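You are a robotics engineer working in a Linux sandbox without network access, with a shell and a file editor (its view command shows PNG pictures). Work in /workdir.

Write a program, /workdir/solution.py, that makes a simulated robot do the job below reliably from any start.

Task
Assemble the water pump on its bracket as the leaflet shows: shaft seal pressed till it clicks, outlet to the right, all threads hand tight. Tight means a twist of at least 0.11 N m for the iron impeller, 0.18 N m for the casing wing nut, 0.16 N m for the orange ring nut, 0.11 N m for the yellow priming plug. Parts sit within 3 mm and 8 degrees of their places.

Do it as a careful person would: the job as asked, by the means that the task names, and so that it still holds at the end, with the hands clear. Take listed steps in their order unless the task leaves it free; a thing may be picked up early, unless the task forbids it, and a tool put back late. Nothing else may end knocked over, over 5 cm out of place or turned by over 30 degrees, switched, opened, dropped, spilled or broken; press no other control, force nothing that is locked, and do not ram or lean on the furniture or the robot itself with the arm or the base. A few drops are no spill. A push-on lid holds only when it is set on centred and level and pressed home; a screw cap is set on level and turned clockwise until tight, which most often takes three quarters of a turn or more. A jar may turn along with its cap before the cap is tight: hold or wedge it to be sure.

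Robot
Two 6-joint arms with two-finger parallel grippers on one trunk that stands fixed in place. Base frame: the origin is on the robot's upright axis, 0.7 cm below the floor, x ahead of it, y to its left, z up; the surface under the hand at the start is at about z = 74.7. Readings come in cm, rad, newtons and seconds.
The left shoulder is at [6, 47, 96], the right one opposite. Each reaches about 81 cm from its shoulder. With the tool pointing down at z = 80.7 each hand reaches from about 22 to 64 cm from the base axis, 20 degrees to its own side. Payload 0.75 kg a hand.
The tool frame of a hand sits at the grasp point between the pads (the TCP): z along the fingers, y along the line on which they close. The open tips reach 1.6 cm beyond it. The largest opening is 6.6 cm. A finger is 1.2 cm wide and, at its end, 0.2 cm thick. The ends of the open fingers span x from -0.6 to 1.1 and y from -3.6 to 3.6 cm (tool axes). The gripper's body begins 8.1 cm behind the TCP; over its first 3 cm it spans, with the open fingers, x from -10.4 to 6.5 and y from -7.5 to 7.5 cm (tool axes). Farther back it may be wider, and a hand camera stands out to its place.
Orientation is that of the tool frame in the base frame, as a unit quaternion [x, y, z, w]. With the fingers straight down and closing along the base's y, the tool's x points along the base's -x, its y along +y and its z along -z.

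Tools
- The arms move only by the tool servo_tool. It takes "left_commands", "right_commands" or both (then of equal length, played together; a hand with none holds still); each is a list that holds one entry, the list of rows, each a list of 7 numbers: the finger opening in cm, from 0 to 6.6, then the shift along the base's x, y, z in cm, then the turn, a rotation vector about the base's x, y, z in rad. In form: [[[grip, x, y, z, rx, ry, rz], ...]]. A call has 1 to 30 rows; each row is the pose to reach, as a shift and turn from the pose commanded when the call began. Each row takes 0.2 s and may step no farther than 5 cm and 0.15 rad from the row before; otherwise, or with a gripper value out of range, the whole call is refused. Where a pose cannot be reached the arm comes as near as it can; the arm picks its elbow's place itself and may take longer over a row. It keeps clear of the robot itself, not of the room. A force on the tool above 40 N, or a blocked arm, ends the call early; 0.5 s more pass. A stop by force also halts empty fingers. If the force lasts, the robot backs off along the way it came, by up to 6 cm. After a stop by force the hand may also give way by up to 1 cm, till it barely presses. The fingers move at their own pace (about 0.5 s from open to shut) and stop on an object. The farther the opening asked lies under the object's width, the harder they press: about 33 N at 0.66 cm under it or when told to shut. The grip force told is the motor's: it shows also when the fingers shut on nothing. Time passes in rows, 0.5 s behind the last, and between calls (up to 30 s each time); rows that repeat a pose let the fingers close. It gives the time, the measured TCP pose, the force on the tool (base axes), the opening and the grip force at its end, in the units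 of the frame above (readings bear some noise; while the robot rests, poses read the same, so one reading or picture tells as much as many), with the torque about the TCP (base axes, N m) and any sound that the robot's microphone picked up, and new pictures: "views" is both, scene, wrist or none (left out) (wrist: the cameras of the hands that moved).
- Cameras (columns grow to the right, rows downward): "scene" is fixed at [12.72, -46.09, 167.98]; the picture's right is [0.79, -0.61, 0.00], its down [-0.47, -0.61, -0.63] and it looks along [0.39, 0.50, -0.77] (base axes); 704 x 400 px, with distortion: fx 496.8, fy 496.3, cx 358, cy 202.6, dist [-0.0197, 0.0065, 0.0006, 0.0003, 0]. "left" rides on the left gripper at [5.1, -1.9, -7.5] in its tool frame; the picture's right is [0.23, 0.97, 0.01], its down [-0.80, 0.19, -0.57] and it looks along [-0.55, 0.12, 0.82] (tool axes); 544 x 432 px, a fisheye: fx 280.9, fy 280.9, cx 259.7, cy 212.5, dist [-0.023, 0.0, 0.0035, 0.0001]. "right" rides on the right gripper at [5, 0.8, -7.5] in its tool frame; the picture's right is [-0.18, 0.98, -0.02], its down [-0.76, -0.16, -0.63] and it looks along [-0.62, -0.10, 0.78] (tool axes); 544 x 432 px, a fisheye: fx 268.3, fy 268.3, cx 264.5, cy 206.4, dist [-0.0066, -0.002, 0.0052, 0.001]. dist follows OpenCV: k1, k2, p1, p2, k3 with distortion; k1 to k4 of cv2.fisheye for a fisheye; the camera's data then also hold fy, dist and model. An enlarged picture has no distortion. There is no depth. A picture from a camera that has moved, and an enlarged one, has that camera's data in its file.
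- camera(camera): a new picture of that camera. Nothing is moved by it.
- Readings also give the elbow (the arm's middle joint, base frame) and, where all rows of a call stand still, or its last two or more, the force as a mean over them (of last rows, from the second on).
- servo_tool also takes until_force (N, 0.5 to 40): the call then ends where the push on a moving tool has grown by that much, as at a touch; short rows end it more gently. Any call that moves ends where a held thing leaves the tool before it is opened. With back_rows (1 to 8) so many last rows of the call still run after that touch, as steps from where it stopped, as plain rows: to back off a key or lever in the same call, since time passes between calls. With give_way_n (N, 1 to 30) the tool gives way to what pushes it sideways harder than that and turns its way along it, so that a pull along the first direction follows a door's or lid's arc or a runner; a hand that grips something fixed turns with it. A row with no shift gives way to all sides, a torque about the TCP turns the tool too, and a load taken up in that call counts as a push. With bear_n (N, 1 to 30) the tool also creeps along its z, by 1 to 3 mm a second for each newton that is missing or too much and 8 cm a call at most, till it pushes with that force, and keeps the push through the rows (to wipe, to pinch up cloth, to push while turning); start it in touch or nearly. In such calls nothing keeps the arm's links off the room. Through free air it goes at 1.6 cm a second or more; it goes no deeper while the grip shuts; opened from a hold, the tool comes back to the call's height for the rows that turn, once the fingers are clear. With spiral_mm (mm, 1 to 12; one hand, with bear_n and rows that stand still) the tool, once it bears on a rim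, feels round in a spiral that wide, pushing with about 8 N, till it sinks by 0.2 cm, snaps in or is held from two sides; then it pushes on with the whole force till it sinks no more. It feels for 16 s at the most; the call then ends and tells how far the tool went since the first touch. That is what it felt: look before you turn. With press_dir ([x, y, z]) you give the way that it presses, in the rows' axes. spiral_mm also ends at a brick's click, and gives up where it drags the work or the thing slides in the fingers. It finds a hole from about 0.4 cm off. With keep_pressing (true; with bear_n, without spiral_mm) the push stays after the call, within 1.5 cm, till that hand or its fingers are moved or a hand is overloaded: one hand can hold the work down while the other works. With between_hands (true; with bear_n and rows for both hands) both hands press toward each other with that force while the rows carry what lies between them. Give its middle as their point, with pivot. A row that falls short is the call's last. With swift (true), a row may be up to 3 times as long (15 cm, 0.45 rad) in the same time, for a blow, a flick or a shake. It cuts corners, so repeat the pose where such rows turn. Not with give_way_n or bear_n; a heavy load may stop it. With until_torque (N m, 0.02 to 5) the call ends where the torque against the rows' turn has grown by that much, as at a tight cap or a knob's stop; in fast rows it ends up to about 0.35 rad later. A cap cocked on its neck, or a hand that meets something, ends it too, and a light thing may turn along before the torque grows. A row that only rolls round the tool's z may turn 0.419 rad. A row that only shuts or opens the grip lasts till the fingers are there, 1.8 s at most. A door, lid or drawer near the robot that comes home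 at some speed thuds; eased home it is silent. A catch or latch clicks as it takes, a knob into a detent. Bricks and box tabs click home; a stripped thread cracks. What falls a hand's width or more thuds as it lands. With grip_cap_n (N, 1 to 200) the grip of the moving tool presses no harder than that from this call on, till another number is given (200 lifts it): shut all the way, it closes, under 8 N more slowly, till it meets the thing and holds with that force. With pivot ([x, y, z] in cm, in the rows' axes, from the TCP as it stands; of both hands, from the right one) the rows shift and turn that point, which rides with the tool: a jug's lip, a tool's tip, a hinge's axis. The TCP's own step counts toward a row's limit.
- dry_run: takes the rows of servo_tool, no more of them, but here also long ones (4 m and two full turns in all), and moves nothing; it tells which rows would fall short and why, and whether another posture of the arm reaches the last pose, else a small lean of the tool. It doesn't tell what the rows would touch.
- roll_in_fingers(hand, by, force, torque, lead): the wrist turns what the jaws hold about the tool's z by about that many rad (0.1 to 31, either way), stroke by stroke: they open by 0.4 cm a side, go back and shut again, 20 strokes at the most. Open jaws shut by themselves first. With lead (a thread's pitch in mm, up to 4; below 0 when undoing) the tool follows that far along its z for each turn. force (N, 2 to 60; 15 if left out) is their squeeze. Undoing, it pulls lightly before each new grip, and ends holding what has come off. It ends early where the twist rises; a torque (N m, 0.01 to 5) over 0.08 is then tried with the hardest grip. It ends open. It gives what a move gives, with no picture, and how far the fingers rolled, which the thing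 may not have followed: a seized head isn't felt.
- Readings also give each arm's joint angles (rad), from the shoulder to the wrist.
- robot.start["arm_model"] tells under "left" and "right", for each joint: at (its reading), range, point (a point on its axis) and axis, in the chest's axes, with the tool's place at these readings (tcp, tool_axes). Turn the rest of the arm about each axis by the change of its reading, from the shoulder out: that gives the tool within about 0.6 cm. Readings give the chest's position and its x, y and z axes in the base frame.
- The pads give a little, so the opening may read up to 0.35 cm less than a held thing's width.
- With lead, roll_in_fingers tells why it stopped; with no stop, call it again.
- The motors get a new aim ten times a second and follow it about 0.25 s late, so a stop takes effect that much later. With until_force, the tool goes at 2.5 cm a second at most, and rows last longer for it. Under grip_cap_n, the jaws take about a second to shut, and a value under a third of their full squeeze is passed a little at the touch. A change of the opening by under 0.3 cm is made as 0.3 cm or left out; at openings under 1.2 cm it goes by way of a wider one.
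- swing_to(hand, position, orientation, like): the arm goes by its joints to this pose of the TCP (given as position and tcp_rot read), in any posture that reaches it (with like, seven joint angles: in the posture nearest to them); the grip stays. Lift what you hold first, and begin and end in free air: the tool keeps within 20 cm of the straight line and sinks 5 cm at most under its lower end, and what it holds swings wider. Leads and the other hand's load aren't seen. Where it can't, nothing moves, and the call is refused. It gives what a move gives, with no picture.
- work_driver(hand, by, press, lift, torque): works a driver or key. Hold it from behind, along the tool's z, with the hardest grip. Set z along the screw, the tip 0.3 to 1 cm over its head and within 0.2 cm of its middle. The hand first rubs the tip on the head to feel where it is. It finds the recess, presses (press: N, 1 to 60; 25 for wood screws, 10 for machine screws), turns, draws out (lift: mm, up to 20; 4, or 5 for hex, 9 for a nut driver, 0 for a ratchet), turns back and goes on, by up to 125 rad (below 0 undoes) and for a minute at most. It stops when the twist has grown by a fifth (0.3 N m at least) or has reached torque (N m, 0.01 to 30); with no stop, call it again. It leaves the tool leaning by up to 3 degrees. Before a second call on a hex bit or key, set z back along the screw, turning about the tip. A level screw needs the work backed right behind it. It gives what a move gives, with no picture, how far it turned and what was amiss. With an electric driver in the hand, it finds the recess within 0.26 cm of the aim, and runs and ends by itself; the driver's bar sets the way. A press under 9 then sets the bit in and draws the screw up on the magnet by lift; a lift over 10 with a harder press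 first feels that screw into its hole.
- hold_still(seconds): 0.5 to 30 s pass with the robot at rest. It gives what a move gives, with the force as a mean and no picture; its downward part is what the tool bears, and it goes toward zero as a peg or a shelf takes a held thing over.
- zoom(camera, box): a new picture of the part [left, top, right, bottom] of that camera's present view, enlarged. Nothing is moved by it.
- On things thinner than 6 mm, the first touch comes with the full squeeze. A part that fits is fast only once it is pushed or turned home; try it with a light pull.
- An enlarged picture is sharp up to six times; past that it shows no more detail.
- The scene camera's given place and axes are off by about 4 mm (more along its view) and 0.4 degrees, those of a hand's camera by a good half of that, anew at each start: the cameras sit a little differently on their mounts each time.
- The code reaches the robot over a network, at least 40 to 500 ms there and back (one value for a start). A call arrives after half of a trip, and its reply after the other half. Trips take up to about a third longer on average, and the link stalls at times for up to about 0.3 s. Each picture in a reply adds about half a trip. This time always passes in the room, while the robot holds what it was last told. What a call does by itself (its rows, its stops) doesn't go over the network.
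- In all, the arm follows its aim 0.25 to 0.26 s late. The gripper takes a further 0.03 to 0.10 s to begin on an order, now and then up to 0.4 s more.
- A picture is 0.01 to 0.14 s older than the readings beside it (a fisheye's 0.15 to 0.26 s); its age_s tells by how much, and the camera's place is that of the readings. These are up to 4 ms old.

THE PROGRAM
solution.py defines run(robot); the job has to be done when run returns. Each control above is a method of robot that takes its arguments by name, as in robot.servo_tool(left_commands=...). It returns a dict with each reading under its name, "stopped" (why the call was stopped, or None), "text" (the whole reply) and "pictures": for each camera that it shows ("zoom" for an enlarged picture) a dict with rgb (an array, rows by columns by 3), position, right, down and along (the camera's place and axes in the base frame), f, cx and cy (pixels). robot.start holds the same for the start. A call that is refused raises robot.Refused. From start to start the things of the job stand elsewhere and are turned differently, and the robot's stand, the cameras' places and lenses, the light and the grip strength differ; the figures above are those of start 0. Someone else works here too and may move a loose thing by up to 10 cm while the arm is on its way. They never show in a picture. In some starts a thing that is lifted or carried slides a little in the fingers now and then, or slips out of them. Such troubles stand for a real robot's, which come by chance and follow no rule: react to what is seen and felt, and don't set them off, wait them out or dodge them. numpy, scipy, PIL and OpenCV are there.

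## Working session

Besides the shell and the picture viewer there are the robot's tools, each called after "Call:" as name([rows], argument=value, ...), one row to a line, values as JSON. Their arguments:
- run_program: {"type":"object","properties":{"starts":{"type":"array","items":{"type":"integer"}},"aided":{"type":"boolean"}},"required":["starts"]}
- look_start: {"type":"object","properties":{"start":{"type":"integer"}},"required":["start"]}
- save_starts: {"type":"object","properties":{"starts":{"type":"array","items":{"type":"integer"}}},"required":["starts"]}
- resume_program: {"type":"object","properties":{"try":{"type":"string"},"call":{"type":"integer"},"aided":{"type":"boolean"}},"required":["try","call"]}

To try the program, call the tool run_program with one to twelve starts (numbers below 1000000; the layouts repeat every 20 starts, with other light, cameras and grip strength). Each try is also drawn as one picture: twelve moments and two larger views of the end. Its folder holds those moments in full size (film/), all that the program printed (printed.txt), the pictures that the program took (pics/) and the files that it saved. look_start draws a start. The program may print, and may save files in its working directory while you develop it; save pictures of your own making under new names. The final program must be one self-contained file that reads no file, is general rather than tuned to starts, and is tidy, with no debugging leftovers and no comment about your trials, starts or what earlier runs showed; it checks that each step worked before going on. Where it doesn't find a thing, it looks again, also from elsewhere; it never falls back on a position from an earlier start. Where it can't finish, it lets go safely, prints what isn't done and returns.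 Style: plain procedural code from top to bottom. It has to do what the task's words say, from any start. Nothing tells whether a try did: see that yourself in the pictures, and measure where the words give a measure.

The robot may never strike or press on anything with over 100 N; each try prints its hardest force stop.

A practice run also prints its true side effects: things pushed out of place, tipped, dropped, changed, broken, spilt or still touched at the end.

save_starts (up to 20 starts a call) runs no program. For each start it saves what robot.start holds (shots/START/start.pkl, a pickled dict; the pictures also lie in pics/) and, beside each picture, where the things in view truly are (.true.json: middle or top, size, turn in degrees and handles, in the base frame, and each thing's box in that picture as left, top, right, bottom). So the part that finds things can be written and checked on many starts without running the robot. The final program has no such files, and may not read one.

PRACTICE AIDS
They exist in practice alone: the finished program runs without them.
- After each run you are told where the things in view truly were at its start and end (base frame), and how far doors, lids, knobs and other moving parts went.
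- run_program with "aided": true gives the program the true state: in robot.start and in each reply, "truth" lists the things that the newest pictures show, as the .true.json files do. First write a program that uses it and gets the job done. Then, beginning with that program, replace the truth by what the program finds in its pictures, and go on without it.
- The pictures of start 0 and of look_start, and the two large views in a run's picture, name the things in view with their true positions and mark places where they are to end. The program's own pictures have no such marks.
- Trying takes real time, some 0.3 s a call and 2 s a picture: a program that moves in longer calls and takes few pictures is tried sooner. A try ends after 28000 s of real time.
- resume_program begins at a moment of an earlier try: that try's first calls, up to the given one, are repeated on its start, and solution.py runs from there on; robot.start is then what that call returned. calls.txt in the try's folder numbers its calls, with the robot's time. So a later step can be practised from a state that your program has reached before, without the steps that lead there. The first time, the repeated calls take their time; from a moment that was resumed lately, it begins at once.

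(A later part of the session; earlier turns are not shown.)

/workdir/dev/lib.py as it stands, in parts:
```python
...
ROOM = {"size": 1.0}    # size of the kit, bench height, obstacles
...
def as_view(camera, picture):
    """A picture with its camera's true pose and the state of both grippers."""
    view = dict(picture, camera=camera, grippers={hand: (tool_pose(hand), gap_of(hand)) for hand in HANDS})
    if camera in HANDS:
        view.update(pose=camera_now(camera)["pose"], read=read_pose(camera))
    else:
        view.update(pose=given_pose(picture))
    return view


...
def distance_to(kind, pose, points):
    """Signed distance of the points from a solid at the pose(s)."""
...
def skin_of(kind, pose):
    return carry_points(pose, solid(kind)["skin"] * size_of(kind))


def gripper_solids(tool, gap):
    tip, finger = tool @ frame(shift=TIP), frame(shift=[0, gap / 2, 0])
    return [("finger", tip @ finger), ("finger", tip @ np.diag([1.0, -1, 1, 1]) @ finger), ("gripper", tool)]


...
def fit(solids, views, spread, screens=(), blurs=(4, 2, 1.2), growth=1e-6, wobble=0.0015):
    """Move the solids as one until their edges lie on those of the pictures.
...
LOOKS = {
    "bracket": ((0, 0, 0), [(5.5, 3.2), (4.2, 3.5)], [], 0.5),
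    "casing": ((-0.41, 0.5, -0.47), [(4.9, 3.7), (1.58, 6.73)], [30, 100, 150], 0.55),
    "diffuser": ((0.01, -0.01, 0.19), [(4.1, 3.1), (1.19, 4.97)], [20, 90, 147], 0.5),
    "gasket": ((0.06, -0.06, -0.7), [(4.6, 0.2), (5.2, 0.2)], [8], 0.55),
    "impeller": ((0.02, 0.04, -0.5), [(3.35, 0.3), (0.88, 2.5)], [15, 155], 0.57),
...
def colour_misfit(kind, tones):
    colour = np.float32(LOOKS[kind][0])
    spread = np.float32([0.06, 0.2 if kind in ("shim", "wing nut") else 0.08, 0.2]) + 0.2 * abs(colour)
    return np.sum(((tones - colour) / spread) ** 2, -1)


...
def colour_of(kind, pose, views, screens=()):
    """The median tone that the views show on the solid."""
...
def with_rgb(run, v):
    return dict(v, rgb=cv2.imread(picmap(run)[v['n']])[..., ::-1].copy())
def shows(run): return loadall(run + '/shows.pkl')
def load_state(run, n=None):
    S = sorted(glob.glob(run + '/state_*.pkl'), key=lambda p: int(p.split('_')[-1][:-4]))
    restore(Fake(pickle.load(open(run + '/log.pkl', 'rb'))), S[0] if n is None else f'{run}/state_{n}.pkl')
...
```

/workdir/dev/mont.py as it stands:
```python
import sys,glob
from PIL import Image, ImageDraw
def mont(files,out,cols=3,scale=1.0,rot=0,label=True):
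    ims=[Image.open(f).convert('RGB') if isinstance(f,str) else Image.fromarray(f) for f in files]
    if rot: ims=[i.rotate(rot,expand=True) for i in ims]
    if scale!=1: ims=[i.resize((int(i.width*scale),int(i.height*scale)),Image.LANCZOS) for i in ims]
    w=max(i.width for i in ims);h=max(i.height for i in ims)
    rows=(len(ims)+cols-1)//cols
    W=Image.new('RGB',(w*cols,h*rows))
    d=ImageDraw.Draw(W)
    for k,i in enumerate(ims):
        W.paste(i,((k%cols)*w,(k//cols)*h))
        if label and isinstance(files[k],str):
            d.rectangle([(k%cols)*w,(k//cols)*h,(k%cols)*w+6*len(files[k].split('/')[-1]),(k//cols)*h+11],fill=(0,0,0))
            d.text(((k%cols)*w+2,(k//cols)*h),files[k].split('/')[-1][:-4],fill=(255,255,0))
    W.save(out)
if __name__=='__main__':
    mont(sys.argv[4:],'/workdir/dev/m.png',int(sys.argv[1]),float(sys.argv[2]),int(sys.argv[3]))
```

View /workdir/start0/pics/000_scene.png

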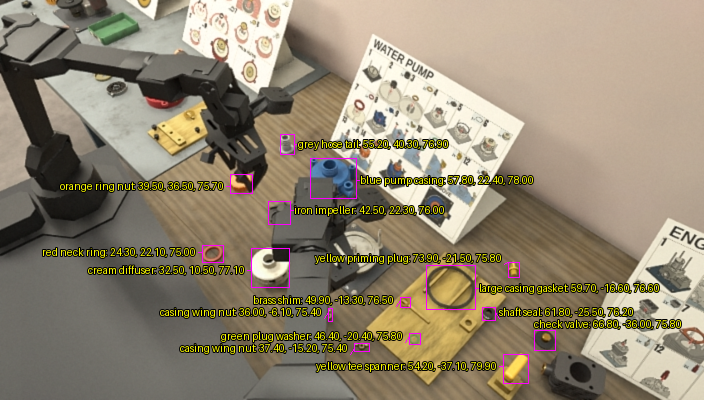

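```bash
cd /workdir; ls runs | tail -20; ls runs/018_start0 | head -40; cd dev; cat lg calls.py sh.py; ./lg '018:0' 'SEATED|SETBACK|STATE|plan' | head -70
```

```text
010_start113
010_start115
010_start116
010_start118
010_start119
011_start0
012_start0
012_start1
012_start2
013_start0
013_start20
014_start0
014_start103
015_start0
016_start0
017_start0
018_start0
018_start1
018_start2
018_start4
calls.txt
film
film.png
log.pkl
out.txt
pics
printed.txt
shows.pkl
solution.py
state_1110.pkl
state_1489.pkl
state_1656.pkl
state_1671.pkl
state_1714.pkl
state_1766.pkl
state_193.pkl
state_298.pkl
state_476.pkl
state_538.pkl
state_762.pkl
#!/usr/bin/env python3
"""lg RUNGLOB [regex] [a-b] [width]"""
import sys, re, glob
pat = sys.argv[2] if sys.argv[2:] and sys.argv[2] else 'SETBACK|SEATED|plan |!!|Error'
lo, hi = map(int, sys.argv[3].split('-')) if sys.argv[3:] and sys.argv[3] else (0, 10**9)
for run in sorted(glob.glob('/workdir/runs/' + sys.argv[1].replace(':', '_start'))):
    out, last = [], None
    for l in open(run + '/out.txt'):
        m = re.match(r'\[(\d+) c\d+\] (.*)', l); n, t = (int(m[1]), m[2]) if m else (n, l.strip())
        if not lo <= n <= hi or not re.search(pat, t): continue
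        for a, b in [(r'array|np\.\w+64|checks.*|stopped in row \d+ |\(the readings.*|; the commanded.*|out of reach, approached as far as the arm can: row \d+ ', ''), ('the force on the tool passed its limit at', 'F'), (r' +', ' '), (r'\[ ', '['), (r'-?0\.(?=[ \]])', '0'), (r'(?<!\d)0\.', '.')]: t = re.sub(a, b, t)
        if t[:2] == '!!' and last == t[:16]: continue
        last = t[:16]; out.append(f'{n} {t}'[:int(sys.argv[4]) if sys.argv[4:] else 150])
    if out: print('==', run.split('/')[-1]); print('\n'.join(out))
from lib import *
for arg in sys.argv[1:]:
    runs,f=arg.split('='); lo,hi=map(int,f.split('-')); print('==',arg)
    for n,name,a,r in readlog(rundir(runs.replace(':','_start')))[1:]:
        if lo<=n<=hi and name=='servo_tool':
            h='left' if 'left_commands' in a else 'right'; rows=np.array(a[h+'_commands'][0])
            print(n,h[0],len(rows),rows[-1,0].round(2),rows[-1,1:].round(2).tolist(),r[h+'_position'],'F',np.round(r[h+'_contact_force']).astype(int).tolist(),'Mz',r[h+'_moment'][2],'gap',r[h+'_finger_gap'],r[h+'_gripper_force'])
"""sh.py size cols RUN:START=filter ...: overlays. filter: tag substrings, a-b call range, or n,n,n"""
from lib import *
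ims=[]; size=int(sys.argv[1])
for arg in sys.argv[3:]:
  runs,f=arg.split('=')
  for run in sorted(glob.glob('/workdir/runs/'+runs.replace(':','_start'))):
    last=None
    for tag,v,solids,screens,ROOM['size'] in shows(run):
        n=v['n']; label=f"{run.split('start')[-1]} {n} {tag} {solids[0][0] if solids else ''}"
        if any((int(x.split('-')[0])<=n<=int(x.split('-')[-1])) if x[0].isdigit() else x in label for x in f.split(',')):
            v=with_rgb(run,v); k=size/v['rgb'].shape[1]
            im=ims.pop() if last==n else cv2.resize(v['rgb'],None,fx=k,fy=k,interpolation=cv2.INTER_AREA)
            if solids and not os.environ.get('RAW'):
                for p in visible_edges(solids,v,screens,int(size*.7))[1]: cv2.circle(im,tuple((((p+.5)*k-.5)*16).round().astype(int)),6,(0,255,255) if last==n else (255,0,255),-1,cv2.LINE_AA,4)
            if last!=n: cv2.putText(im,label,(2,11),0,.4,(0,0,0),3); cv2.putText(im,label,(2,11),0,.4,(255,255,0),1)
            ims.append(im); last=n
print(len(ims)); mont(ims[:48],'m.png',min(len(ims),int(sys.argv[2])))
== 018_start0
193 STATE stock
193 STATE diffuser
193 plan diffuser ('left', True, ([23.12, 22.92])) .53 
298 SEATED diffuser [-.3 -.5 .2 .7 0 1. ] ([48.6, 1.9, 80.4], -65.0, 0)
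298 STATE neck ring
298 plan neck ring ('left', True, ([22.99, 22.92])) 10.92 
321 SETBACK the neck ring is not in the fingers
448 plan neck ring ('left', True, ([23.01, 22.92])) 10.96 
471 SETBACK the neck ring is not in the fingers
476 STATE casing
476 plan casing ('left', True, ([22.89, 22.92])) .56 
538 SEATED casing [0 0 -.3 0 0 .5] ([48.7, .7, 81.2], -82.0, 0)
538 STATE wing nut 1
538 plan wing nut 1 ('left', True, ([17.52, 17.19])) .94 
734 SETBACK the wing nut 1 is not where it was
739 plan wing nut 1 ('left', True, ([11.27, 11.46])) .25 
760 SETBACK the left arm was stopped on its way
762 STATE wing nut 2
762 plan wing nut 2 ('right', True, ([39.94, 40.11])) 2.90 
765 SETBACK the wing nut 2 is not where it was
895 plan wing nut 2 ('right', True, ([39.99, 40.11])) 2.96 
1097 SETBACK the wing nut does not go on
1110 STATE wing nut 3
1110 plan wing nut 3 ('right', True, ([16.71, 17.19])) .55 
1460 SETBACK the wing nut 3 is not where it was
1465 plan wing nut 3 ('right', True, ([17.07, 17.19])) .61 
1487 SETBACK the right arm was stopped on its way
1489 STATE washer
1489 plan washer ('right', True, ([17.07, 17.19])) .69 
1656 SEATED washer [.2 0 .2 -.9 1.1 2.6] ([49.4, -4.0, 82.3], -28.0, 0)
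1656 STATE plug
1656 plan plug None inf 
1656 SETBACK no grip reaches the plug
1661 plan plug None inf 
1661 SETBACK no grip reaches the plug
1666 plan plug None inf 
1666 SETBACK no grip reaches the plug
1671 STATE valve
1671 plan valve ('right', True, ([28.57, 28.65])) 1.02 
1714 SEATED valve [0 .1 0 -.3 .9 0 ] ([48.5, 2.1, 84.9], 151.0, 0)
1714 STATE hose tail
1714 plan hose tail ('left', True, ([22.92, 22.92])) .57 
1766 SEATED hose tail [0 -.1 .3 1.2 .1 2.1] ([48.7, 1.9, 87.0], -58.0, 0)
1766 STATE ring nut
1766 plan ring nut ('left', True, ([22.83, 22.92])) 1.64 
1923 SETBACK the ring nut is not where it was
2047 SETBACK the ring nut is not to be seen
```

View /workdir/runs/018_start2/film.png

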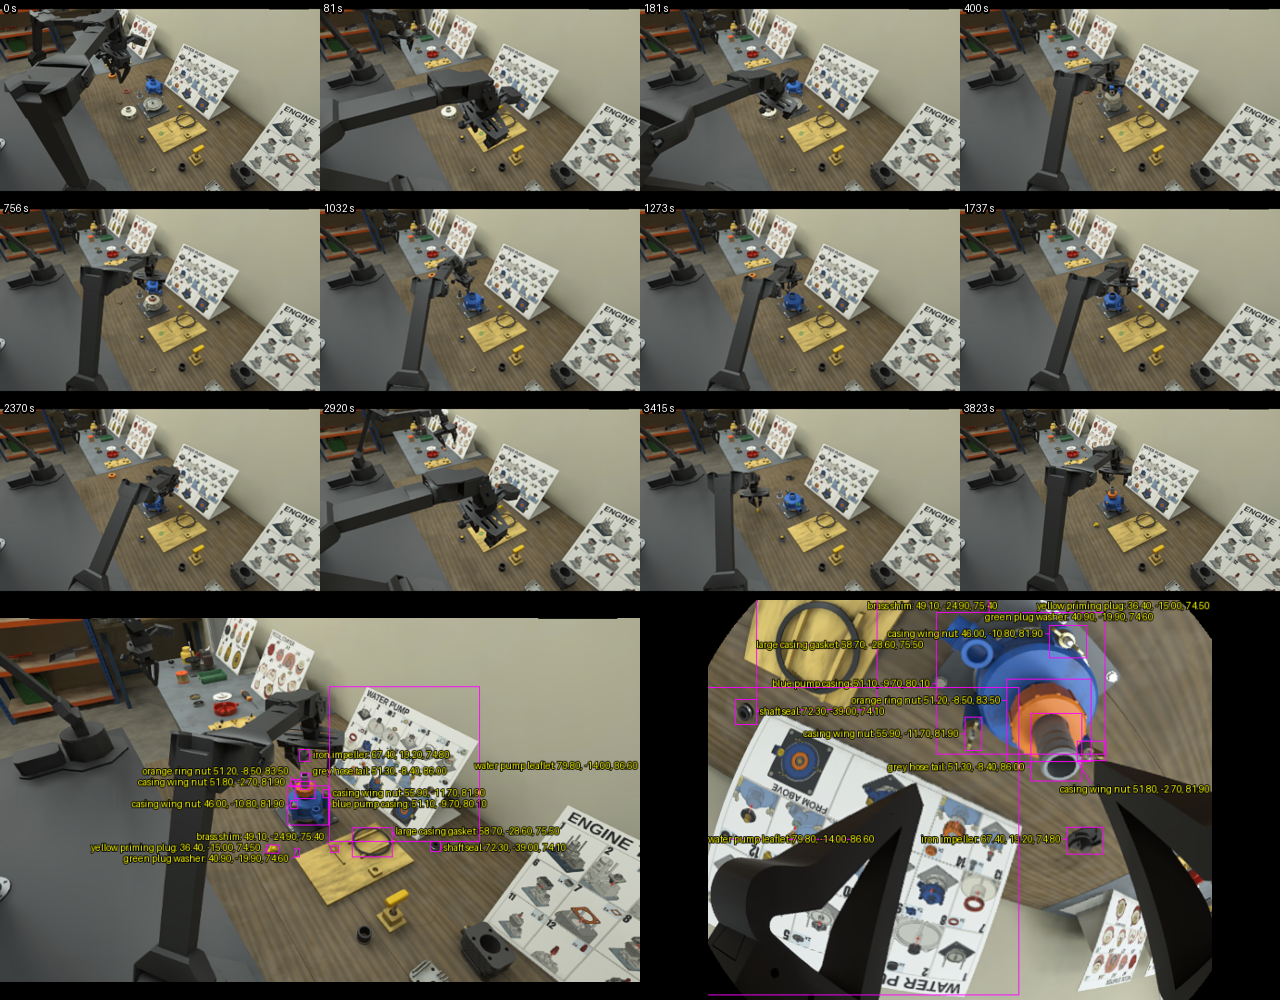

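```bash
cd /workdir/dev; ./lg '018:2' 'SEATED|SETBACK|plan' | head -60; cat ../runs/018_start2/printed.txt | head -20
```

```text
== 018_start2
204 plan diffuser ('right', True, ([16.92, 17.19])) .29 
255 SEATED diffuser [.4 -.4 0 .7 .6 1.3] ([51.3, -8.4, 79.3], 176.0, 0)
255 plan neck ring ('left', True, ([45.61, 45.84])) 12.24 
316 SETBACK the neck ring is not in the fingers
444 plan neck ring ('left', True, ([45.64, 45.84])) 12.29 
486 SETBACK the neck ring is not where it was
492 plan casing ('left', True, ([45.89, 45.84])) 2.85 
606 SEATED casing [.8 -.2 0 .1 .2 1.7] ([51.2, -9.7, 80.2], -96.0, 1)
606 plan wing nut 1 ('right', True, ([28.17, 28.65])) 2.02 
1123 SETBACK the wing nut 1 is not where it was
1129 plan wing nut 1 ('right', True, ([29.18, 28.65])) 1.96 
1155 SETBACK the right arm was stopped on its way
1160 plan wing nut 2 ('right', True, ([17.55, 17.19])) 2.01 
1652 SEATED wing nut 2 [.5 .8 -138.7 .1 .5 1.2] ([55.9, -11.7, 81.9], 17.0, 0)
1652 plan wing nut 3 ('right', True, ([9.73, 0 ])) .11 
1927 SETBACK the wing nut 3 is not where it was
2069 SETBACK the wing nut 3 is not to be seen
2071 plan washer ('right', True, ([.17, 0 ])) .16 
2114 SEATED washer [-.2 -.3 .2 .7 -1.5 2.2] ([50.6, -14.8, 81.2], -138.0, 0)
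2114 plan plug ('right', False, ([30.02, 30.02])) 10.62 
2134 SETBACK the right arm was stopped on its way
2269 plan plug ('right', False, ([7.82, 7.82])) 6.00 
2297 plan plug ('right', True, ([49.98, 40.11])) 3.23 
2358 SETBACK the plug is not where it was
2363 plan valve ('right', True, ([17.1 , 17.19])) .33 
2401 SEATED valve [0 0 .1 .5 .1 0 ] ([51.3, -8.4, 83.9], 92.0, 0)
2401 plan hose tail ('right', True, ([34.5 , 34.38])) 1.97 
2447 SEATED hose tail [.2 -.2 -.2 .7 -.1 1.2] ([51.4, -8.4, 86.0], 83.0, 0)
2447 plan ring nut ('left', False, ([.91, 0 ])) 3.53 
2480 plan ring nut ('right', True, ([16.57, 17.19])) .51 
2612 SETBACK the ring nut is not where it was
missing set()
FAILED neck ring
FAILED wing nut 1
FAILED wing nut 3
FAILED plug
FAILED ring nut
real 3559 cpu 168 pics 425 mem 437
```

```bash
cd /workdir/dev; ./lg '018:1' 'aligned|down|SEATED|SETBACK' '' 70 | cut -c1-70 | paste - - - | cut -c1-200 | head -70
```

```text
== 018_start1	262 aligned [.1 -.2 -1.4]	276 down [-.4 .3 -.3] [-3.8, 3.5, 11.0]
283 SEATED seal [.3 1. 0 .6 .4 -.7] ([50.4, 8.1, 77.7], 129.0, 0)	307 SETBACK the right arm was stopped on its way	449 SETBACK the fingers have missed the shim
491 aligned [-1.2 .5 -4.8]	503 down [.5 .1 -5.8] [9.5, -10.4, 1.8]	607 SEATED impeller [-.3 -.2 -98.1 .6 -.3 .5] ([50.4, 8.1, 79.7], -179
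637 aligned [0 -.1 -2.2]	654 down [-.3 .2 -.7] [-8.6, 6.3, 9.3]	658 SEATED diffuser [-.7 -.4 .3 1.2 -.8 .7] ([50.4, 8.1, 79.6], 32.0, 
690 aligned [0 -.1 -1.1]	700 down [.7 .9 3.1] [6.1, -7.1, 1.7]	704 SETBACK the neck ring is not where it was
736 SETBACK the neck ring is not in the fingers	775 aligned [-.1 -.3 -3.5]	787 down [.2 -.4 -48.4] [-3.9, 2.7, .3]
798 aligned [-.2 0 -1. ]	819 down [-1.3 .1 -13.9] [-13.1, 13.6, 5.6]	828 aligned [0 .1 -2.1]
832 down [-.2 0 -15.4] [9.4, -10.1, -.9]	840 aligned [-.1 .2 -2.4]	846 down [-.8 .3 -15.4] [7.9, -9.2, -1.0]
860 aligned [-.5 -.4 -1.8]	865 down [-1. -.6 -15.6] [6.7, -6.0, -2.1]	881 aligned [-.5 -.6 -1.6]
886 down [-1.3 -.1 -15.5] [1.1, -1.0, 1.2]	895 aligned [-.3 .1 -1.7]	899 down [-.6 .2 -16.6] [8.3, -10.9, -3.8]
913 aligned [-.6 -1. -1.9]	920 down [-1.1 -.1 -15.7] [-2.8, 9.2, 3.6]	936 aligned [0 .4 -1.2]
940 down [-.2 .6 -16.5] [-4.5, 2.0, 3.3]	950 aligned [-.1 -.2 -1.8]	954 down [-.1 .5 -17.5] [-5.2, 7.8, -.9]
955 SETBACK the casing does not go on	1008 aligned [-.6 1.3 -3.2]	1032 down [-.3 .4 -14.6] [-5.0, 5.0, 5.4]
1042 aligned [.1 -.3 -1.8]	1047 down [-.7 .1 -15. ] [11.9, -11.6, -1.1]	1056 aligned [-.1 .4 -1.5]
1061 down [-.5 .3 -15.2] [10.8, -12.1, -3.7]	1074 aligned [.2 .3 -1.6]	1079 down [-.2 .4 -15.3] [9.6, -8.9, -2.6]
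1086 aligned [0 .2 -2.3]	1091 down [-.3 0 -16.2] [10.0, -10.0, -4.5]	1099 aligned [.2 .2 -1.2]
1105 down [0 .4 -15.5] [8.1, -8.9, -2.0]	1120 aligned [.2 .4 -2.5]	1128 down [-1. .9 -13.5] [-9.6, 7.3, 6.0]
1145 aligned [-.5 -.5 -1.5]	1150 down [-.7 -.2 -13.7] [-10.2, 10.5, 3.2]	1166 aligned [.3 .5 -1.6]
1181 down [-.3 .5 -.9] [-4.8, 1.2, 8.9]	1185 SEATED casing [.3 -.1 .2 1. .5 .9] ([50.3, 6.9, 80.5], -96.0, 0)	1187 SETBACK the wing nut 1 is not where it was
1196 SETBACK the wing nut 1 is not where it was	1236 aligned [-.3 -.8 -1.3]	1241 down [.1 .8 -16.6] [9.9, -12.1, -.3]
1255 aligned [-.2 -.3 -1.8]	1260 down [.2 .7 -16.1] [1.7, -1.9, 3.6]	1275 aligned [.2 .4 -1.6]
1281 down [.4 .1 -15.9] [6.4, -7.3, .5]	1294 aligned [-1.1 1.5 -4.2]	1301 down [.4 .3 -14.4] [-5.8, 1.6, 9.4]
1317 aligned [-.1 .1 -1.9]	1321 down [-.4 .9 -16.8] [8.8, -11.0, -3.5]	1337 aligned [-1.5 .1 -3.3]
1345 down [-1. .5 -16.3] [-2.1, 4.3, 8.2]	1353 aligned [.1 -.2 -1. ]	1358 down [-1.2 -.6 -16. ] [-8.7, 11.4, 9.2]
1372 aligned [-.3 -.9 -.5]	1376 down [.6 1.3 -16.3] [-6.8, 8.9, 4.0]	1393 aligned [1.2 1.4 -.9]
1398 down [-.9 1.2 -16.1] [.3, -3.1, 4.6]	1414 aligned [1.1 -1.2 -.5]	1416 down [-.9 .8 -18.1] [4.8, -7.3, -2.2]
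1417 SETBACK the wing nut does not go on	1467 aligned [1. .1 .9]	1471 down [-.4 -.1 -15.5] [1.0, -3.8, 7.1]
1488 aligned [-.1 .4 -2.6]	1492 down [-2.5 .7 -16.7] [-.8, 2.3, 9.0]	1508 aligned [-1. -1.2 -1.4]
1512 down [-.3 1.7 -16.9] [-2.4, 2.3, 4.5]	1527 aligned [.6 .3 -1.5]	1534 down [-.6 .1 -15.3] [-1.7, .8, 5.6]
1550 aligned [1.3 .4 -.1]	1553 down [-.8 .6 -15.7] [-4.4, 3.2, 6.0]	1569 aligned [.8 1.6 -1.7]
1575 down [.8 -.2 -14.8] [-6.1, 6.1, 6.9]	1581 SETBACK the wing nut 2 is not where it was	1612 aligned [.3 -.2 -1.3]
1617 down [-.3 -.9 -16.8] [12.5, 13.6, -.3]	1631 aligned [0 1.4 -.6]	1634 down [-1.6 -1. -18.3] [8.5, 9.6, .2]
1649 aligned [-.5 .4 -1.9]	1654 down [-.3 -.4 -19.1] [.3, -.3, -2.2]	1667 aligned [-2. -.3 -2.9]
1677 down [-.3 .8 -8.4] [8.0, 5.6, 7.1]	1876 SEATED wing nut 3 [.7 0 44.3 0 -.9 1.3] ([45.1, 5.8, 82.2], 38.0,	1909 aligned [-2.3 -.4 -1.7]
1913 down [-2.1 .2 -2.7] [9.4, 8.2, 9.5]	1917 SEATED washer [-.1 -.2 .1 2.2 -.2 2.2] ([50.0, 1.9, 81.5], -146.0	1937 aligned [-.2 -.1 -1.6]
1943 down [-.9 -.1 -10 ] [-9.7, -7.7, 4.7]	1958 aligned [-1.6 -.4 -4.3]	1964 down [-.2 -.1 -10.6] [4.0, 3.5, -1.7]
1979 aligned [.9 -.8 -1.3]	1985 down [.1 -.5 -10.2] [11.3, 8.5, 1.9]	1996 aligned [-.3 .1 -.9]
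1998 down [-.8 -.5 -12.7] [.1, .4, 2.7]	2003 aligned [.1 .1 -.8]	2007 down [-.7 -.7 -12.8] [2.5, .6, -.8]
2018 aligned [-.1 -.1 -1.5]	2025 down [-.4 -.5 -10.6] [13.8, 12.1, -4.2]	2039 aligned [.1 -1.4 -1.4]
2045 down [-.7 .2 -9.7] [7.7, 5.1, 7.7]	2055 aligned [.1 .2 -.8]	2058 down [-.7 .1 -11.2] [13.6, 9.9, -3.6]
2073 aligned [-.7 .2 -.1]	2078 down [-.9 -.7 -9.5] [14.9, 11.1, -1.9]	2092 aligned [-2.5 -1.6 -6.3]
2104 down [-1.3 1.2 -4.6] [2.1, -2.5, 13.5]	2120 SETBACK the plug is not where it was	2148 SETBACK the left arm was stopped on its way
2150 File "solution.py", line 1479, in set_down	2174 SETBACK the right arm was stopped on its way	2177 File "solution.py", line 1479, in set_down
2179 SETBACK the left arm was stopped on its way	2184 File "solution.py", line 1479, in set_down	2219 aligned [.2 .1 -1.7]
2225 down [-1.2 0 -39.4] [10.3, -10.8, -.3]	2239 aligned [-.7 -.2 -.9]	2259 down [0 -.5 -6.3] [1.5, -1.2, 10.7]
2318 SEATED ring nut [-.5 .2 31.4 .8 0 1.7] ([50.4, 8.2, 83.8], -67.0,		
```

```bash
cd /workdir/dev; ./lg '018:2' 'twist|TORQUE|SETBACK' 1560-1660 130; ./lg '018:2' 'twist|TORQUE|SETBACK|gap|aligned|down' 2297-2363 130; ./lg '018:2' 'twist|TORQUE|SETBACK' 2480-2620 130
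```

```text
== 018_start2
1560 twist right 105.00 lean 17.19 err [-.1 -.3 .5 0 .3 .9] Fz 3.60 Mz .09 gap 1.06
1563 TORQUE .02 height .17 tilt 4.25 ([55.9, -11.7, 82.0], -39.0, 0)
1570 twist right 80.00 lean 17.19 err [0 .2 .4 -.6 .6 .2] Fz 3.30 Mz .10 gap 2.72
1573 TORQUE .00 height .27 tilt .49 ([55.9, -11.7, 82.0], -120.0, 0)
1580 twist right 95.00 lean 17.19 err [-.1 -.4 .8 .1 .2 1.4] Fz 4.90 Mz .10 gap 1.06
1583 TORQUE .07 height .18 tilt .19 ([55.9, -11.7, 82.0], 142.0, 0)
1593 twist right 75.00 lean 17.19 err [.1 -.7 .6 .7 -.1 2.2] Fz 4.10 Mz .09 gap 2.75
1596 TORQUE .07 height .21 tilt .50 ([55.9, -11.7, 81.9], 67.0, 0)
1603 twist right 100.00 lean 17.19 err [0 -.1 .7 1.1 .1 2.2] Fz 4.80 Mz .10 gap 1.06
1606 TORQUE .10 height .17 tilt .40 ([55.9, -11.7, 81.9], -37.0, 0)
1614 twist right 75.00 lean 17.19 err [.2 -.1 .6 -.3 .3 .2] Fz 3.30 Mz .14 gap 2.75
1617 TORQUE .09 height .13 tilt .55 ([55.9, -11.7, 81.9], -111.0, 0)
1626 twist right 105.00 lean 17.19 err [.1 -.4 1. 1.3 -.2 3.3] Fz 5.40 Mz .15 gap 1.02
1629 TORQUE .11 height .24 tilt .49 ([55.9, -11.7, 81.9], 142.0, 0)
1637 twist right 70.00 lean 17.19 err [-.4 -.1 1.6 1.1 .1 1.5] Fz 3.80 Mz .34 gap 2.72
1640 TORQUE .29 height .09 tilt .75 ([55.9, -11.7, 81.9], 79.0, 0)
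1647 twist right 120.00 lean 22.92 err [-2.4 .4 6.3 .6 -.2 2.9] Fz 9.10 Mz 1.22 gap 1.34
1650 TORQUE 1.10 height .05 tilt 1.02 ([55.9, -11.7, 81.9], 17.0, 0)
== 018_start2
2315 gap .35 .49 33.00
2332 aligned [.7 0 -.7]
2336 down [-1. -1. -10.8] [-3.8, -1.4, 2.8]
2346 aligned [-.2 -.2 -1.8]
2353 down [-.6 -.5 -8.7] [1.5, 1.3, -1.6]
2355 twist right 60.00 lean 38.86 err [.2 -.1 .3 .9 1.2 1.1] Fz -5.90 Mz .08 gap .35
2358 SETBACK the plug is not where it was
== 018_start2
2551 twist right 100.00 lean 16.11 err [0 .1 0 .5 -.1 1.5] Fz .90 Mz .12 gap 4.96
2553 TORQUE .05 height .63 tilt .60 ([51.2, -8.5, 84.0], -155.0, 0)
2558 twist right 135.00 lean 17.19 err [-.2 -.1 -.3 .6 -.5 -.1] Fz 1.90 Mz .11 gap 4.96
2560 TORQUE -.04 height .55 tilt .11 ([51.2, -8.5, 84.0], 70.0, 0)
2569 twist right 135.00 lean 17.19 err [0 -.4 .8 1.7 -1.1 3.9] Fz 5.90 Mz .15 gap 4.96
2571 TORQUE .08 height .50 tilt .46 ([51.2, -8.5, 83.9], -65.0, 0)
2580 twist right 135.00 lean 17.19 err [-.2 -.3 .3 1.5 -.9 2.2] Fz 4.80 Mz .14 gap 4.96
2582 TORQUE .09 height .39 tilt .17 ([51.2, -8.5, 83.8], 160.0, 0)
2587 twist right 135.00 lean 17.19 err [0 -.5 .7 .8 -.9 2.3] Fz 4.50 Mz .12 gap 4.99
2589 TORQUE .16 height .33 tilt .60 ([51.2, -8.5, 83.7], 26.0, 0)
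2594 twist right 135.00 lean 17.19 err [-.2 -.5 .2 1.1 -.9 1.6] Fz 4.30 Mz .12 gap 4.99
2596 TORQUE .00 height .24 tilt .18 ([51.2, -8.5, 83.6], -109.0, 0)
2601 twist right 135.00 lean 17.19 err [0 -.3 .5 1.6 -1.1 1.5] Fz 5.00 Mz .14 gap 4.96
2603 TORQUE .08 height .15 tilt .51 ([51.2, -8.5, 83.5], 116.0, 0)
2610 twist right 135.00 lean 17.19 err [1.2 -2.8 -2.3 22.3 -14.2 5.8] Fz .70 Mz -.12 gap 3.39
2612 SETBACK the ring nut is not where it was
```

```bash
cd /workdir/dev; ./lg '018:*' '!!' '' 170; python3 calls.py 018:1=303-308 018:2=2130-2136 018:0=317-322 018:0=467-472 018:2=311-317
```

```text
== 018_start0
301 !! left hand (row 1: the arm would meet the robot's body; short by .4 cm and 0
758 !! (left hand): F 52 N 
1485 !! (right hand): F 48 N 
1921 !! (left hand): F 40 N 
== 018_start1
279 !! heard: snap
307 !! (right hand): the held thing left the tool
1422 !! left hand (row 1: the arm would meet the robot's body; short by .4 cm and 0
1578 !! (left hand): the held thing left the tool
1583 !! left hand (row 5: joint 6 at its end (1 is at the shoulder); short by 1.0 cm
2146 !! (left hand): F 40 N 
2174 !! right hand (row 17: the arm would meet the other arm; short by 1.6 cm and 0
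2175 !! left hand (row 1: the arm would meet the other arm; short by 1.5 cm and .01
2176 !! (left hand): the held thing left the tool
2177 !! left hand (row 2: the arm would meet the other arm; short by 1.4 cm and .01
2178 !! (right hand): F 40 N 
2179 !! left hand (row 2: the arm would meet the other arm; short by .4 cm and .0 
2184 !! right hand (row 6: the arm would meet the other arm; short by .5 cm and .0
== 018_start2
568 !! (left hand): F 40 N 
1155 !! (right hand): the held thing left the tool
2134 !! right hand (row 27: the arm would meet the robot's body; short by 1.7 cm an
== 018_start4
409 !! (left hand): F 40 N 
1011 !! (right hand): F 49 N 
1634 !! right hand (row 15: joint 6 at its end (1 is at the shoulder); short by .5
== 018:1=303-308
303 r 1 3.21 [0.01, 0.07, -0.23, 0.0, -0.0, 0.0] [50.3, -7.85, 76.48] F [3, 5, 5] Mz 0.03 gap 3.17 0.0
304 r 2 0.0 [0.0, 0.0, 0.0, 0.0, 0.0, 0.0] [50.33, -7.8, 76.48] F [6, 6, 4] Mz -0.07 gap 2.04 27.6
305 r 6 0.0 [0.58, 0.18, 4.68, 0.03, -0.03, -0.0] [50.28, -7.89, 78.87] F [0, 1, -7] Mz 0.03 gap 2.04 27.1
307 r 19 0.0 [-22.44, 0.98, -4.76, -0.03, 0.05, 1.58] [47.0, -6.76, 83.11] F [-2, -1, 0] Mz 0.03 gap 0.0 20.9
308 r 2 1.1 [0.0, 0.0, 0.0, 0.0, 0.0, 0.0] [47.04, -6.8, 83.11] F [1, 0, 0] Mz 0.01 gap 1.1 0.2
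== 018:2=2130-2136
2130 r 2 0.0 [0.0, 0.0, 0.0, 0.0, 0.0, 0.0] [63.16, -18.48, 75.52] F [1, 1, 5] Mz 0.05 gap 2.75 33.1
2131 r 7 0.0 [0.5, 0.6, 4.84, 0.02, -0.04, 0.01] [63.34, -18.4, 78.04] F [20, 8, -7] Mz -0.1 gap 2.75 32.6
2133 r 30 0.0 [-15.99, 12.66, 11.37, -1.03, -0.91, 2.76] [47.73, -5.47, 89.98] F [11, 12, -4] Mz -0.06 gap 2.75 33.3
2134 r 28 0.0 [-16.16, 5.65, -14.75, -1.13, -0.68, 2.39] [31.81, 0.38, 79.81] F [0, 2, 5] Mz -0.16 gap 2.75 33.2
2135 r 6 0.0 [0.22, 0.65, 4.18, 0.04, -0.02, -0.0] [31.88, 0.52, 82.19] F [3, 6, -8] Mz 0.18 gap 2.75 32.9
2136 r 30 0.0 [2.04, -2.44, -3.06, -0.5, -0.37, 2.58] [33.75, -1.61, 80.5] F [-8, -12, 2] Mz 0.04 gap 2.75 32.5
== 018:0=317-322
317 l 2 4.13 [0.0, 0.0, 0.0, 0.0, 0.0, 0.0] [24.74, 22.72, 78.78] F [0, 1, 3] Mz -0.14 gap 4.08 0.0
318 l 5 4.13 [0.21, -0.68, 3.4, -0.03, -0.01, 0.0] [24.75, 22.51, 81.41] F [1, 0, -8] Mz -0.12 gap 4.08 0.1
320 l 20 4.13 [24.19, -20.17, 7.87, -0.0, 0.09, -1.44] [48.88, 1.88, 89.48] F [-5, 5, 2] Mz -0.01 gap 4.08 0.1
322 l 2 5.18 [0.0, 0.0, 0.0, 0.0, 0.0, 0.0] [48.9, 1.84, 89.42] F [-5, 5, 2] Mz 0.04 gap 5.19 0.1
== 018:0=467-472
467 l 2 4.13 [0.0, 0.0, 0.0, 0.0, 0.0, 0.0] [24.7, 23.19, 78.72] F [-2, 6, 3] Mz -0.02 gap 4.08 0.1
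468 l 5 4.13 [0.12, -0.53, 3.25, -0.03, -0.01, 0.0] [24.81, 22.79, 81.31] F [2, -3, -7] Mz -0.17 gap 4.08 0.1
470 l 20 4.13 [24.42, -20.5, 7.91, -0.01, 0.1, -1.43] [49.08, 2.0, 89.59] F [1, -1, 4] Mz -0.01 gap 4.08 0.1
472 l 2 5.18 [0.0, 0.0, 0.0, 0.0, 0.0, 0.0] [49.07, 2.01, 89.57] F [1, -1, 0] Mz 0.0 gap 5.19 0.0
== 018:2=311-317
311 l 1 4.18 [-0.03, -0.03, -0.25, -0.0, 0.0, 0.0] [49.7, -6.76, 83.32] F [0, 2, 5] Mz 0.02 gap 4.22 0.1
312 l 1 4.18 [-0.04, -0.01, -0.24, 0.01, -0.0, 0.0] [49.7, -6.77, 83.29] F [-2, 3, 6] Mz -0.09 gap 4.22 0.6
314 l 6 4.18 [-0.84, 0.17, 3.34, 0.04, 0.01, 0.0] [48.53, -6.47, 84.16] F [10, -10, -10] Mz -0.13 gap 4.22 0.0
315 l 1 4.18 [0.09, -0.1, -0.51, 0.02, 0.01, 0.01] [48.33, -6.31, 83.55] F [0, 2, -4] Mz -0.09 gap 4.22 0.1
317 l 2 5.32 [0.0, 0.0, 0.0, 0.0, 0.0, 0.0] [48.33, -6.29, 83.51] F [-1, 1, -5] Mz -0.14 gap 5.31 0.0
```

```bash
cd /workdir/dev; RAW=1 python3 sh.py 300 5 018:0=316-322,466-472 018:2=295-317 018:1=675-737
```

```text
18
```

View /workdir/dev/m.png

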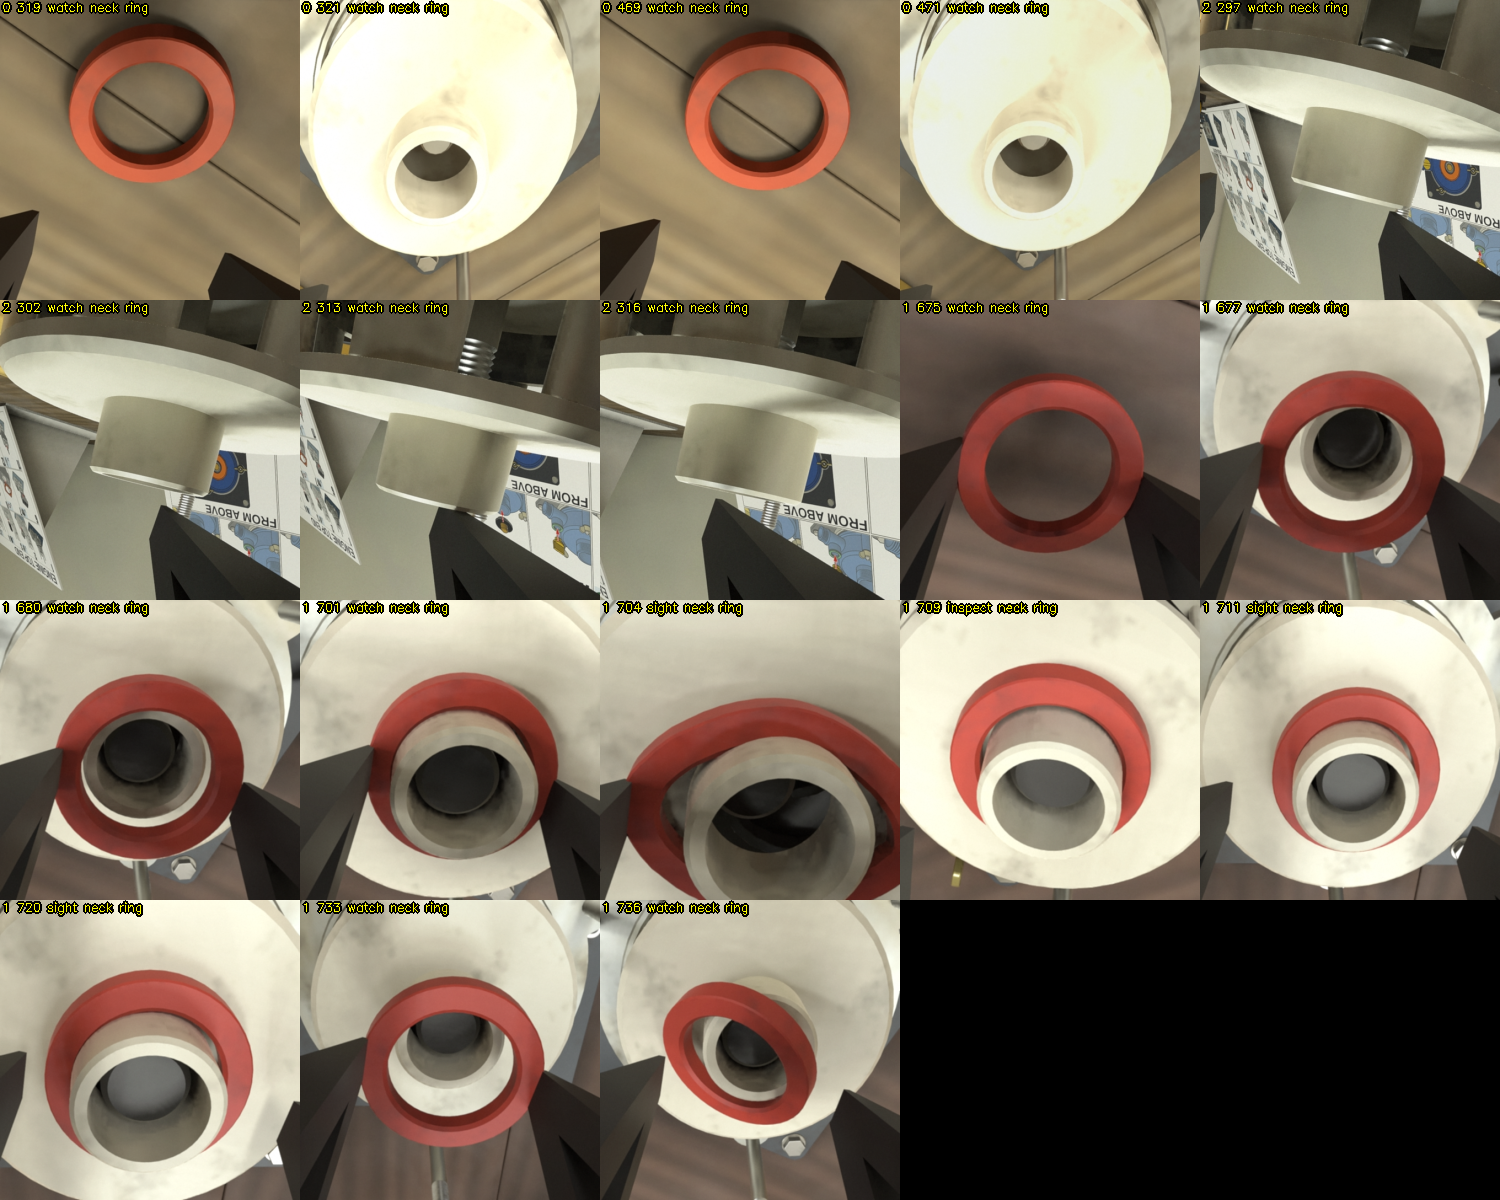

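```bash
cd /workdir/dev; cat > t.py <<'E'
from lib import *
from collections import defaultdict
D=defaultdict(list)
for run in sorted(glob.glob('/workdir/runs/018_*')):
    load_state(run); S=shows(run); seen=set()
    for tag,v,solids,screens,ROOM['size'] in S:
        if tag!='watch' or v['n'] in seen: continue
        seen.add(v['n']); v=with_rgb(run,v); k,p=solids[0]
        sup=fit(solids,[v],np.repeat([.001,.001],3),screens,(1.2,))[1]
        col=colour_misfit(k,colour_of(k,p,[v],screens))
        tool,gap=v['grippers'][v['camera']]
        d=max(distance_to('finger',f,skin_of(k,p)).min() for _,f in gripper_solids(tool,gap)[:2])
        D[k].append((int(run[-1]),v['n'],sup-LOOKS[k][3],col,d))
for k,a in D.items():
    a=np.array(a); l=a[:,2]-.01*a[:,3]
    print(k,len(a),'sup',np.percentile(a[:,2],[0,10,50]),'col',np.percentile(a[:,3],[50,90,100]),'d',np.percentile(a[:,4],[0,50,90,100]))
    print('    ',[(int(r[0]),int(r[1]),*r[2:].round(2).tolist()) for r in a[(l<-.12)|(a[:,4]>.2)]][:12])
E
time python3 t.py
```

```text
diffuser 22 sup [0.1  0.11 0.12] col [1.15 4.18 7.97] d [-0.04 -0.02  0.02  0.03]
     []
neck ring 22 sup [-0.48 -0.44 -0.23] col [ 7.05 15.17 20.39] d [-0.08  0.25  2.92  3.21]
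     [(0, 319, -0.31, 4.27, 2.83), (0, 321, -0.48, 20.39, 3.11), (0, 469, -0.31, 3.43, 2.78), (0, 471, -0.47, 19.13, 3.21), (1, 736, -0.4, 12.2, 0.77), (2, 271, -0.3, 8.11, 0.28), (2, 273, -0.17, 10.79, -0.01), (2, 280, -0.28, 12.47, 0.7), (2, 297, -0.21, 13.34, 1.29), (2, 302, -0.29, 11.88, 1.82), (2, 313, -0.24, 15.37, 2.65), (2, 316, -0.37, 12.63, 2.93)]
casing 68 sup [0.05 0.07 0.08] col [0.71 1.31 1.69] d [-0.05 -0.03  0.03  0.04]
     []
wing nut 114 sup [-0.15 -0.01  0.16] col [ 0.93  2.86 29.92] d [-0.17 -0.05  0.01  0.44]
     [(0, 1486, -0.14, 1.68, 0.02), (1, 1576, -0.12, 4.16, 0.44), (4, 1609, -0.09, 5.98, -0.12), (4, 1611, -0.15, 29.92, -0.12), (4, 1627, 0.02, 26.3, -0.14)]
washer 27 sup [0.01 0.02 0.03] col [18.13 21.87 31.98] d [-0.08 -0.08 -0.02 -0.02]
     [(0, 1513, 0.04, 21.1, -0.08), (0, 1517, 0.02, 16.63, -0.08), (0, 1532, 0.01, 20.66, -0.08), (0, 1535, 0.02, 19.29, -0.08), (0, 1543, 0.03, 20.43, -0.07), (0, 1548, 0.02, 18.95, -0.08), (0, 1566, 0.03, 17.64, -0.08), (0, 1574, 0.03, 18.66, -0.08), (0, 1576, 0.02, 15.63, -0.07), (0, 1592, 0.02, 17.9, -0.08), (0, 1598, 0.02, 18.14, -0.08), (0, 1615, 0.03, 17.56, -0.08)]
valve 9 sup [0.02 0.05 0.08] col [4.93 5.55 5.63] d [-0.08 -0.04 -0.04 -0.04]
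     []
hose tail 12 sup [0.07 0.08 0.09] col [ 4.    9.22 10.97] d [-0.08 -0.08 -0.05 -0.05]
     []
ring nut 18 sup [0.07 0.07 0.08] col [ 8.46 12.88 18.22] d [-0.06 -0.05 -0.04 -0.03]
     []
seal 5 sup [-0.04 -0.02  0.01] col [4.6  5.   5.24] d [-0.01 -0.01  0.03  0.06]
     []
shim 1 sup [0.12 0.12 0.12] col [4.77 4.77 4.77] d [-0.02 -0.02 -0.02 -0.02]
     []
impeller 4 sup [0.03 0.03 0.03] col [1.78 2.41 2.6 ] d [-0.06 -0.06 -0.05 -0.05]
     []
plug 31 sup [0.02 0.1  0.11] col [12.74 16.09 17.04] d [-0.06 -0.05 -0.03  0.01]
     []
real	0m10.350s
user	0m9.357s
sys	0m0.279s
```

```bash
cd /workdir/dev; cat > t.py <<'E'
from lib import *
from collections import defaultdict
D=defaultdict(list)
for run in sorted(glob.glob('/workdir/runs/01[48]_*')):
    try: load_state(run); S=shows(run); seen=set()
    except Exception: continue
    cnt=defaultdict(int)
    for tag,v,solids,screens,ROOM['size'] in S:
        if v['n'] in seen or not solids: continue
        seen.add(v['n']); k,p=solids[0]; cnt[k,tag]+=1
        if cnt[k,tag]>2: continue
        v=with_rgb(run,v)
        D[k,tag].append(colour_of(k,p,[v],screens))
for k in LOOKS:
    print(k,LOOKS[k][0],*[f"{t[0]} {np.median(D[k,t],0)} ~{np.std(D[k,t],0)}" for t in ('inspect','sight','watch') if D[k,t]])
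E
time python3 t.py | sed 's/  */ /g; s/0\././g'
```

```text
bracket (0, 0, 0)
casing (-.41, .5, -.47) i [-.42 .42 -.55] ~[.04 .08 .09] s [-.39 .49 -.67] ~[.04 .08 .04] w [-.37 .48 -.72] ~[.02 .07 .08]
diffuser (.01, -.01, .19) i [ .03 -.04 .12] ~[.01 .01 .03] s [ .03 -.04 -.04] ~[. .01 .06] w [ .03 -.05 -.12] ~[.01 .02 .16]
gasket (.06, -.06, -.7) i [ .11 -.13 -.9 ] ~[.03 .04 .11]
impeller (.02, .04, -.5) i [ .02 .03 -.79] ~[.01 .01 .14] s [ .02 .03 -.83] ~[. . .05] w [ .02 .02 -.89] ~[. . .02]
ring nut (.34, -.44, -.16) i [ .48 -.64 -.44] ~[.14 .27 .15] s [ .52 -.66 -.55] ~[.14 .26 .09] w [ .53 -.67 -.66] ~[.03 .19 .1 ]
neck ring (.53, -.13, -.38) i [ .59 -.1 -.62] ~[.27 .07 .42] s [ .66 -.17 -.91] ~[.04 .08 .09] w [ .12 -.06 -.54] ~[.29 .05 .41]
hose tail (-.02, .06, -.17) i [-.01 .07 -.32] ~[.01 . .11] s [-.01 .06 -.57] ~[.01 .01 .24] w [ .01 .04 -.65] ~[.02 .02 .25]
valve (.08, -.08, -.72) i [ .06 -.02 -1.1 ] ~[.02 .01 .2 ] s [ .05 -.01 -1.1 ] ~[.02 .01 .07] w [ .08 -.05 -1.16] ~[.03 .03 .15]
washer (-.2, -.36, .04) i [-.24 -.41 -.11] ~[.1 .06 .06] s [-.26 -.44 -.42] ~[.06 .07 .23] w [-.25 -.37 -.6 ] ~[.18 .07 .19]
seal (.08, -.05, -.76) i [ .05 . -1.1 ] ~[.01 .02 .17] s [ .05 -. -1.05] ~[. . .03] w [ .06 -.01 -1.11] ~[.01 .02 .12]
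plug (.16, -.71, -.16) i [ .18 -.91 -.31] ~[.04 .22 .17] s [ .18 -1. -.55] ~[.03 .03 .08] w [ .16 -.66 -.57] ~[.07 .38 .07]
shim (.16, -.42, -.08) i [ .22 -.82 -.3 ] ~[.04 .34 .14] s [ .3 -.58 -.58] ~[.01 .05 .11] w [ .3 -.67 -.38] ~[. . .]
wing nut (.12, -.23, -.5) i [ .16 -.37 -.91] ~[.03 .06 .22] s [ .16 -.38 -.95] ~[.05 .21 .27] w [ .14 -.32 -.8 ] ~[.03 .1 .14]
real	0m4.945s
user	0m4.241s
sys	0m0.213s
```

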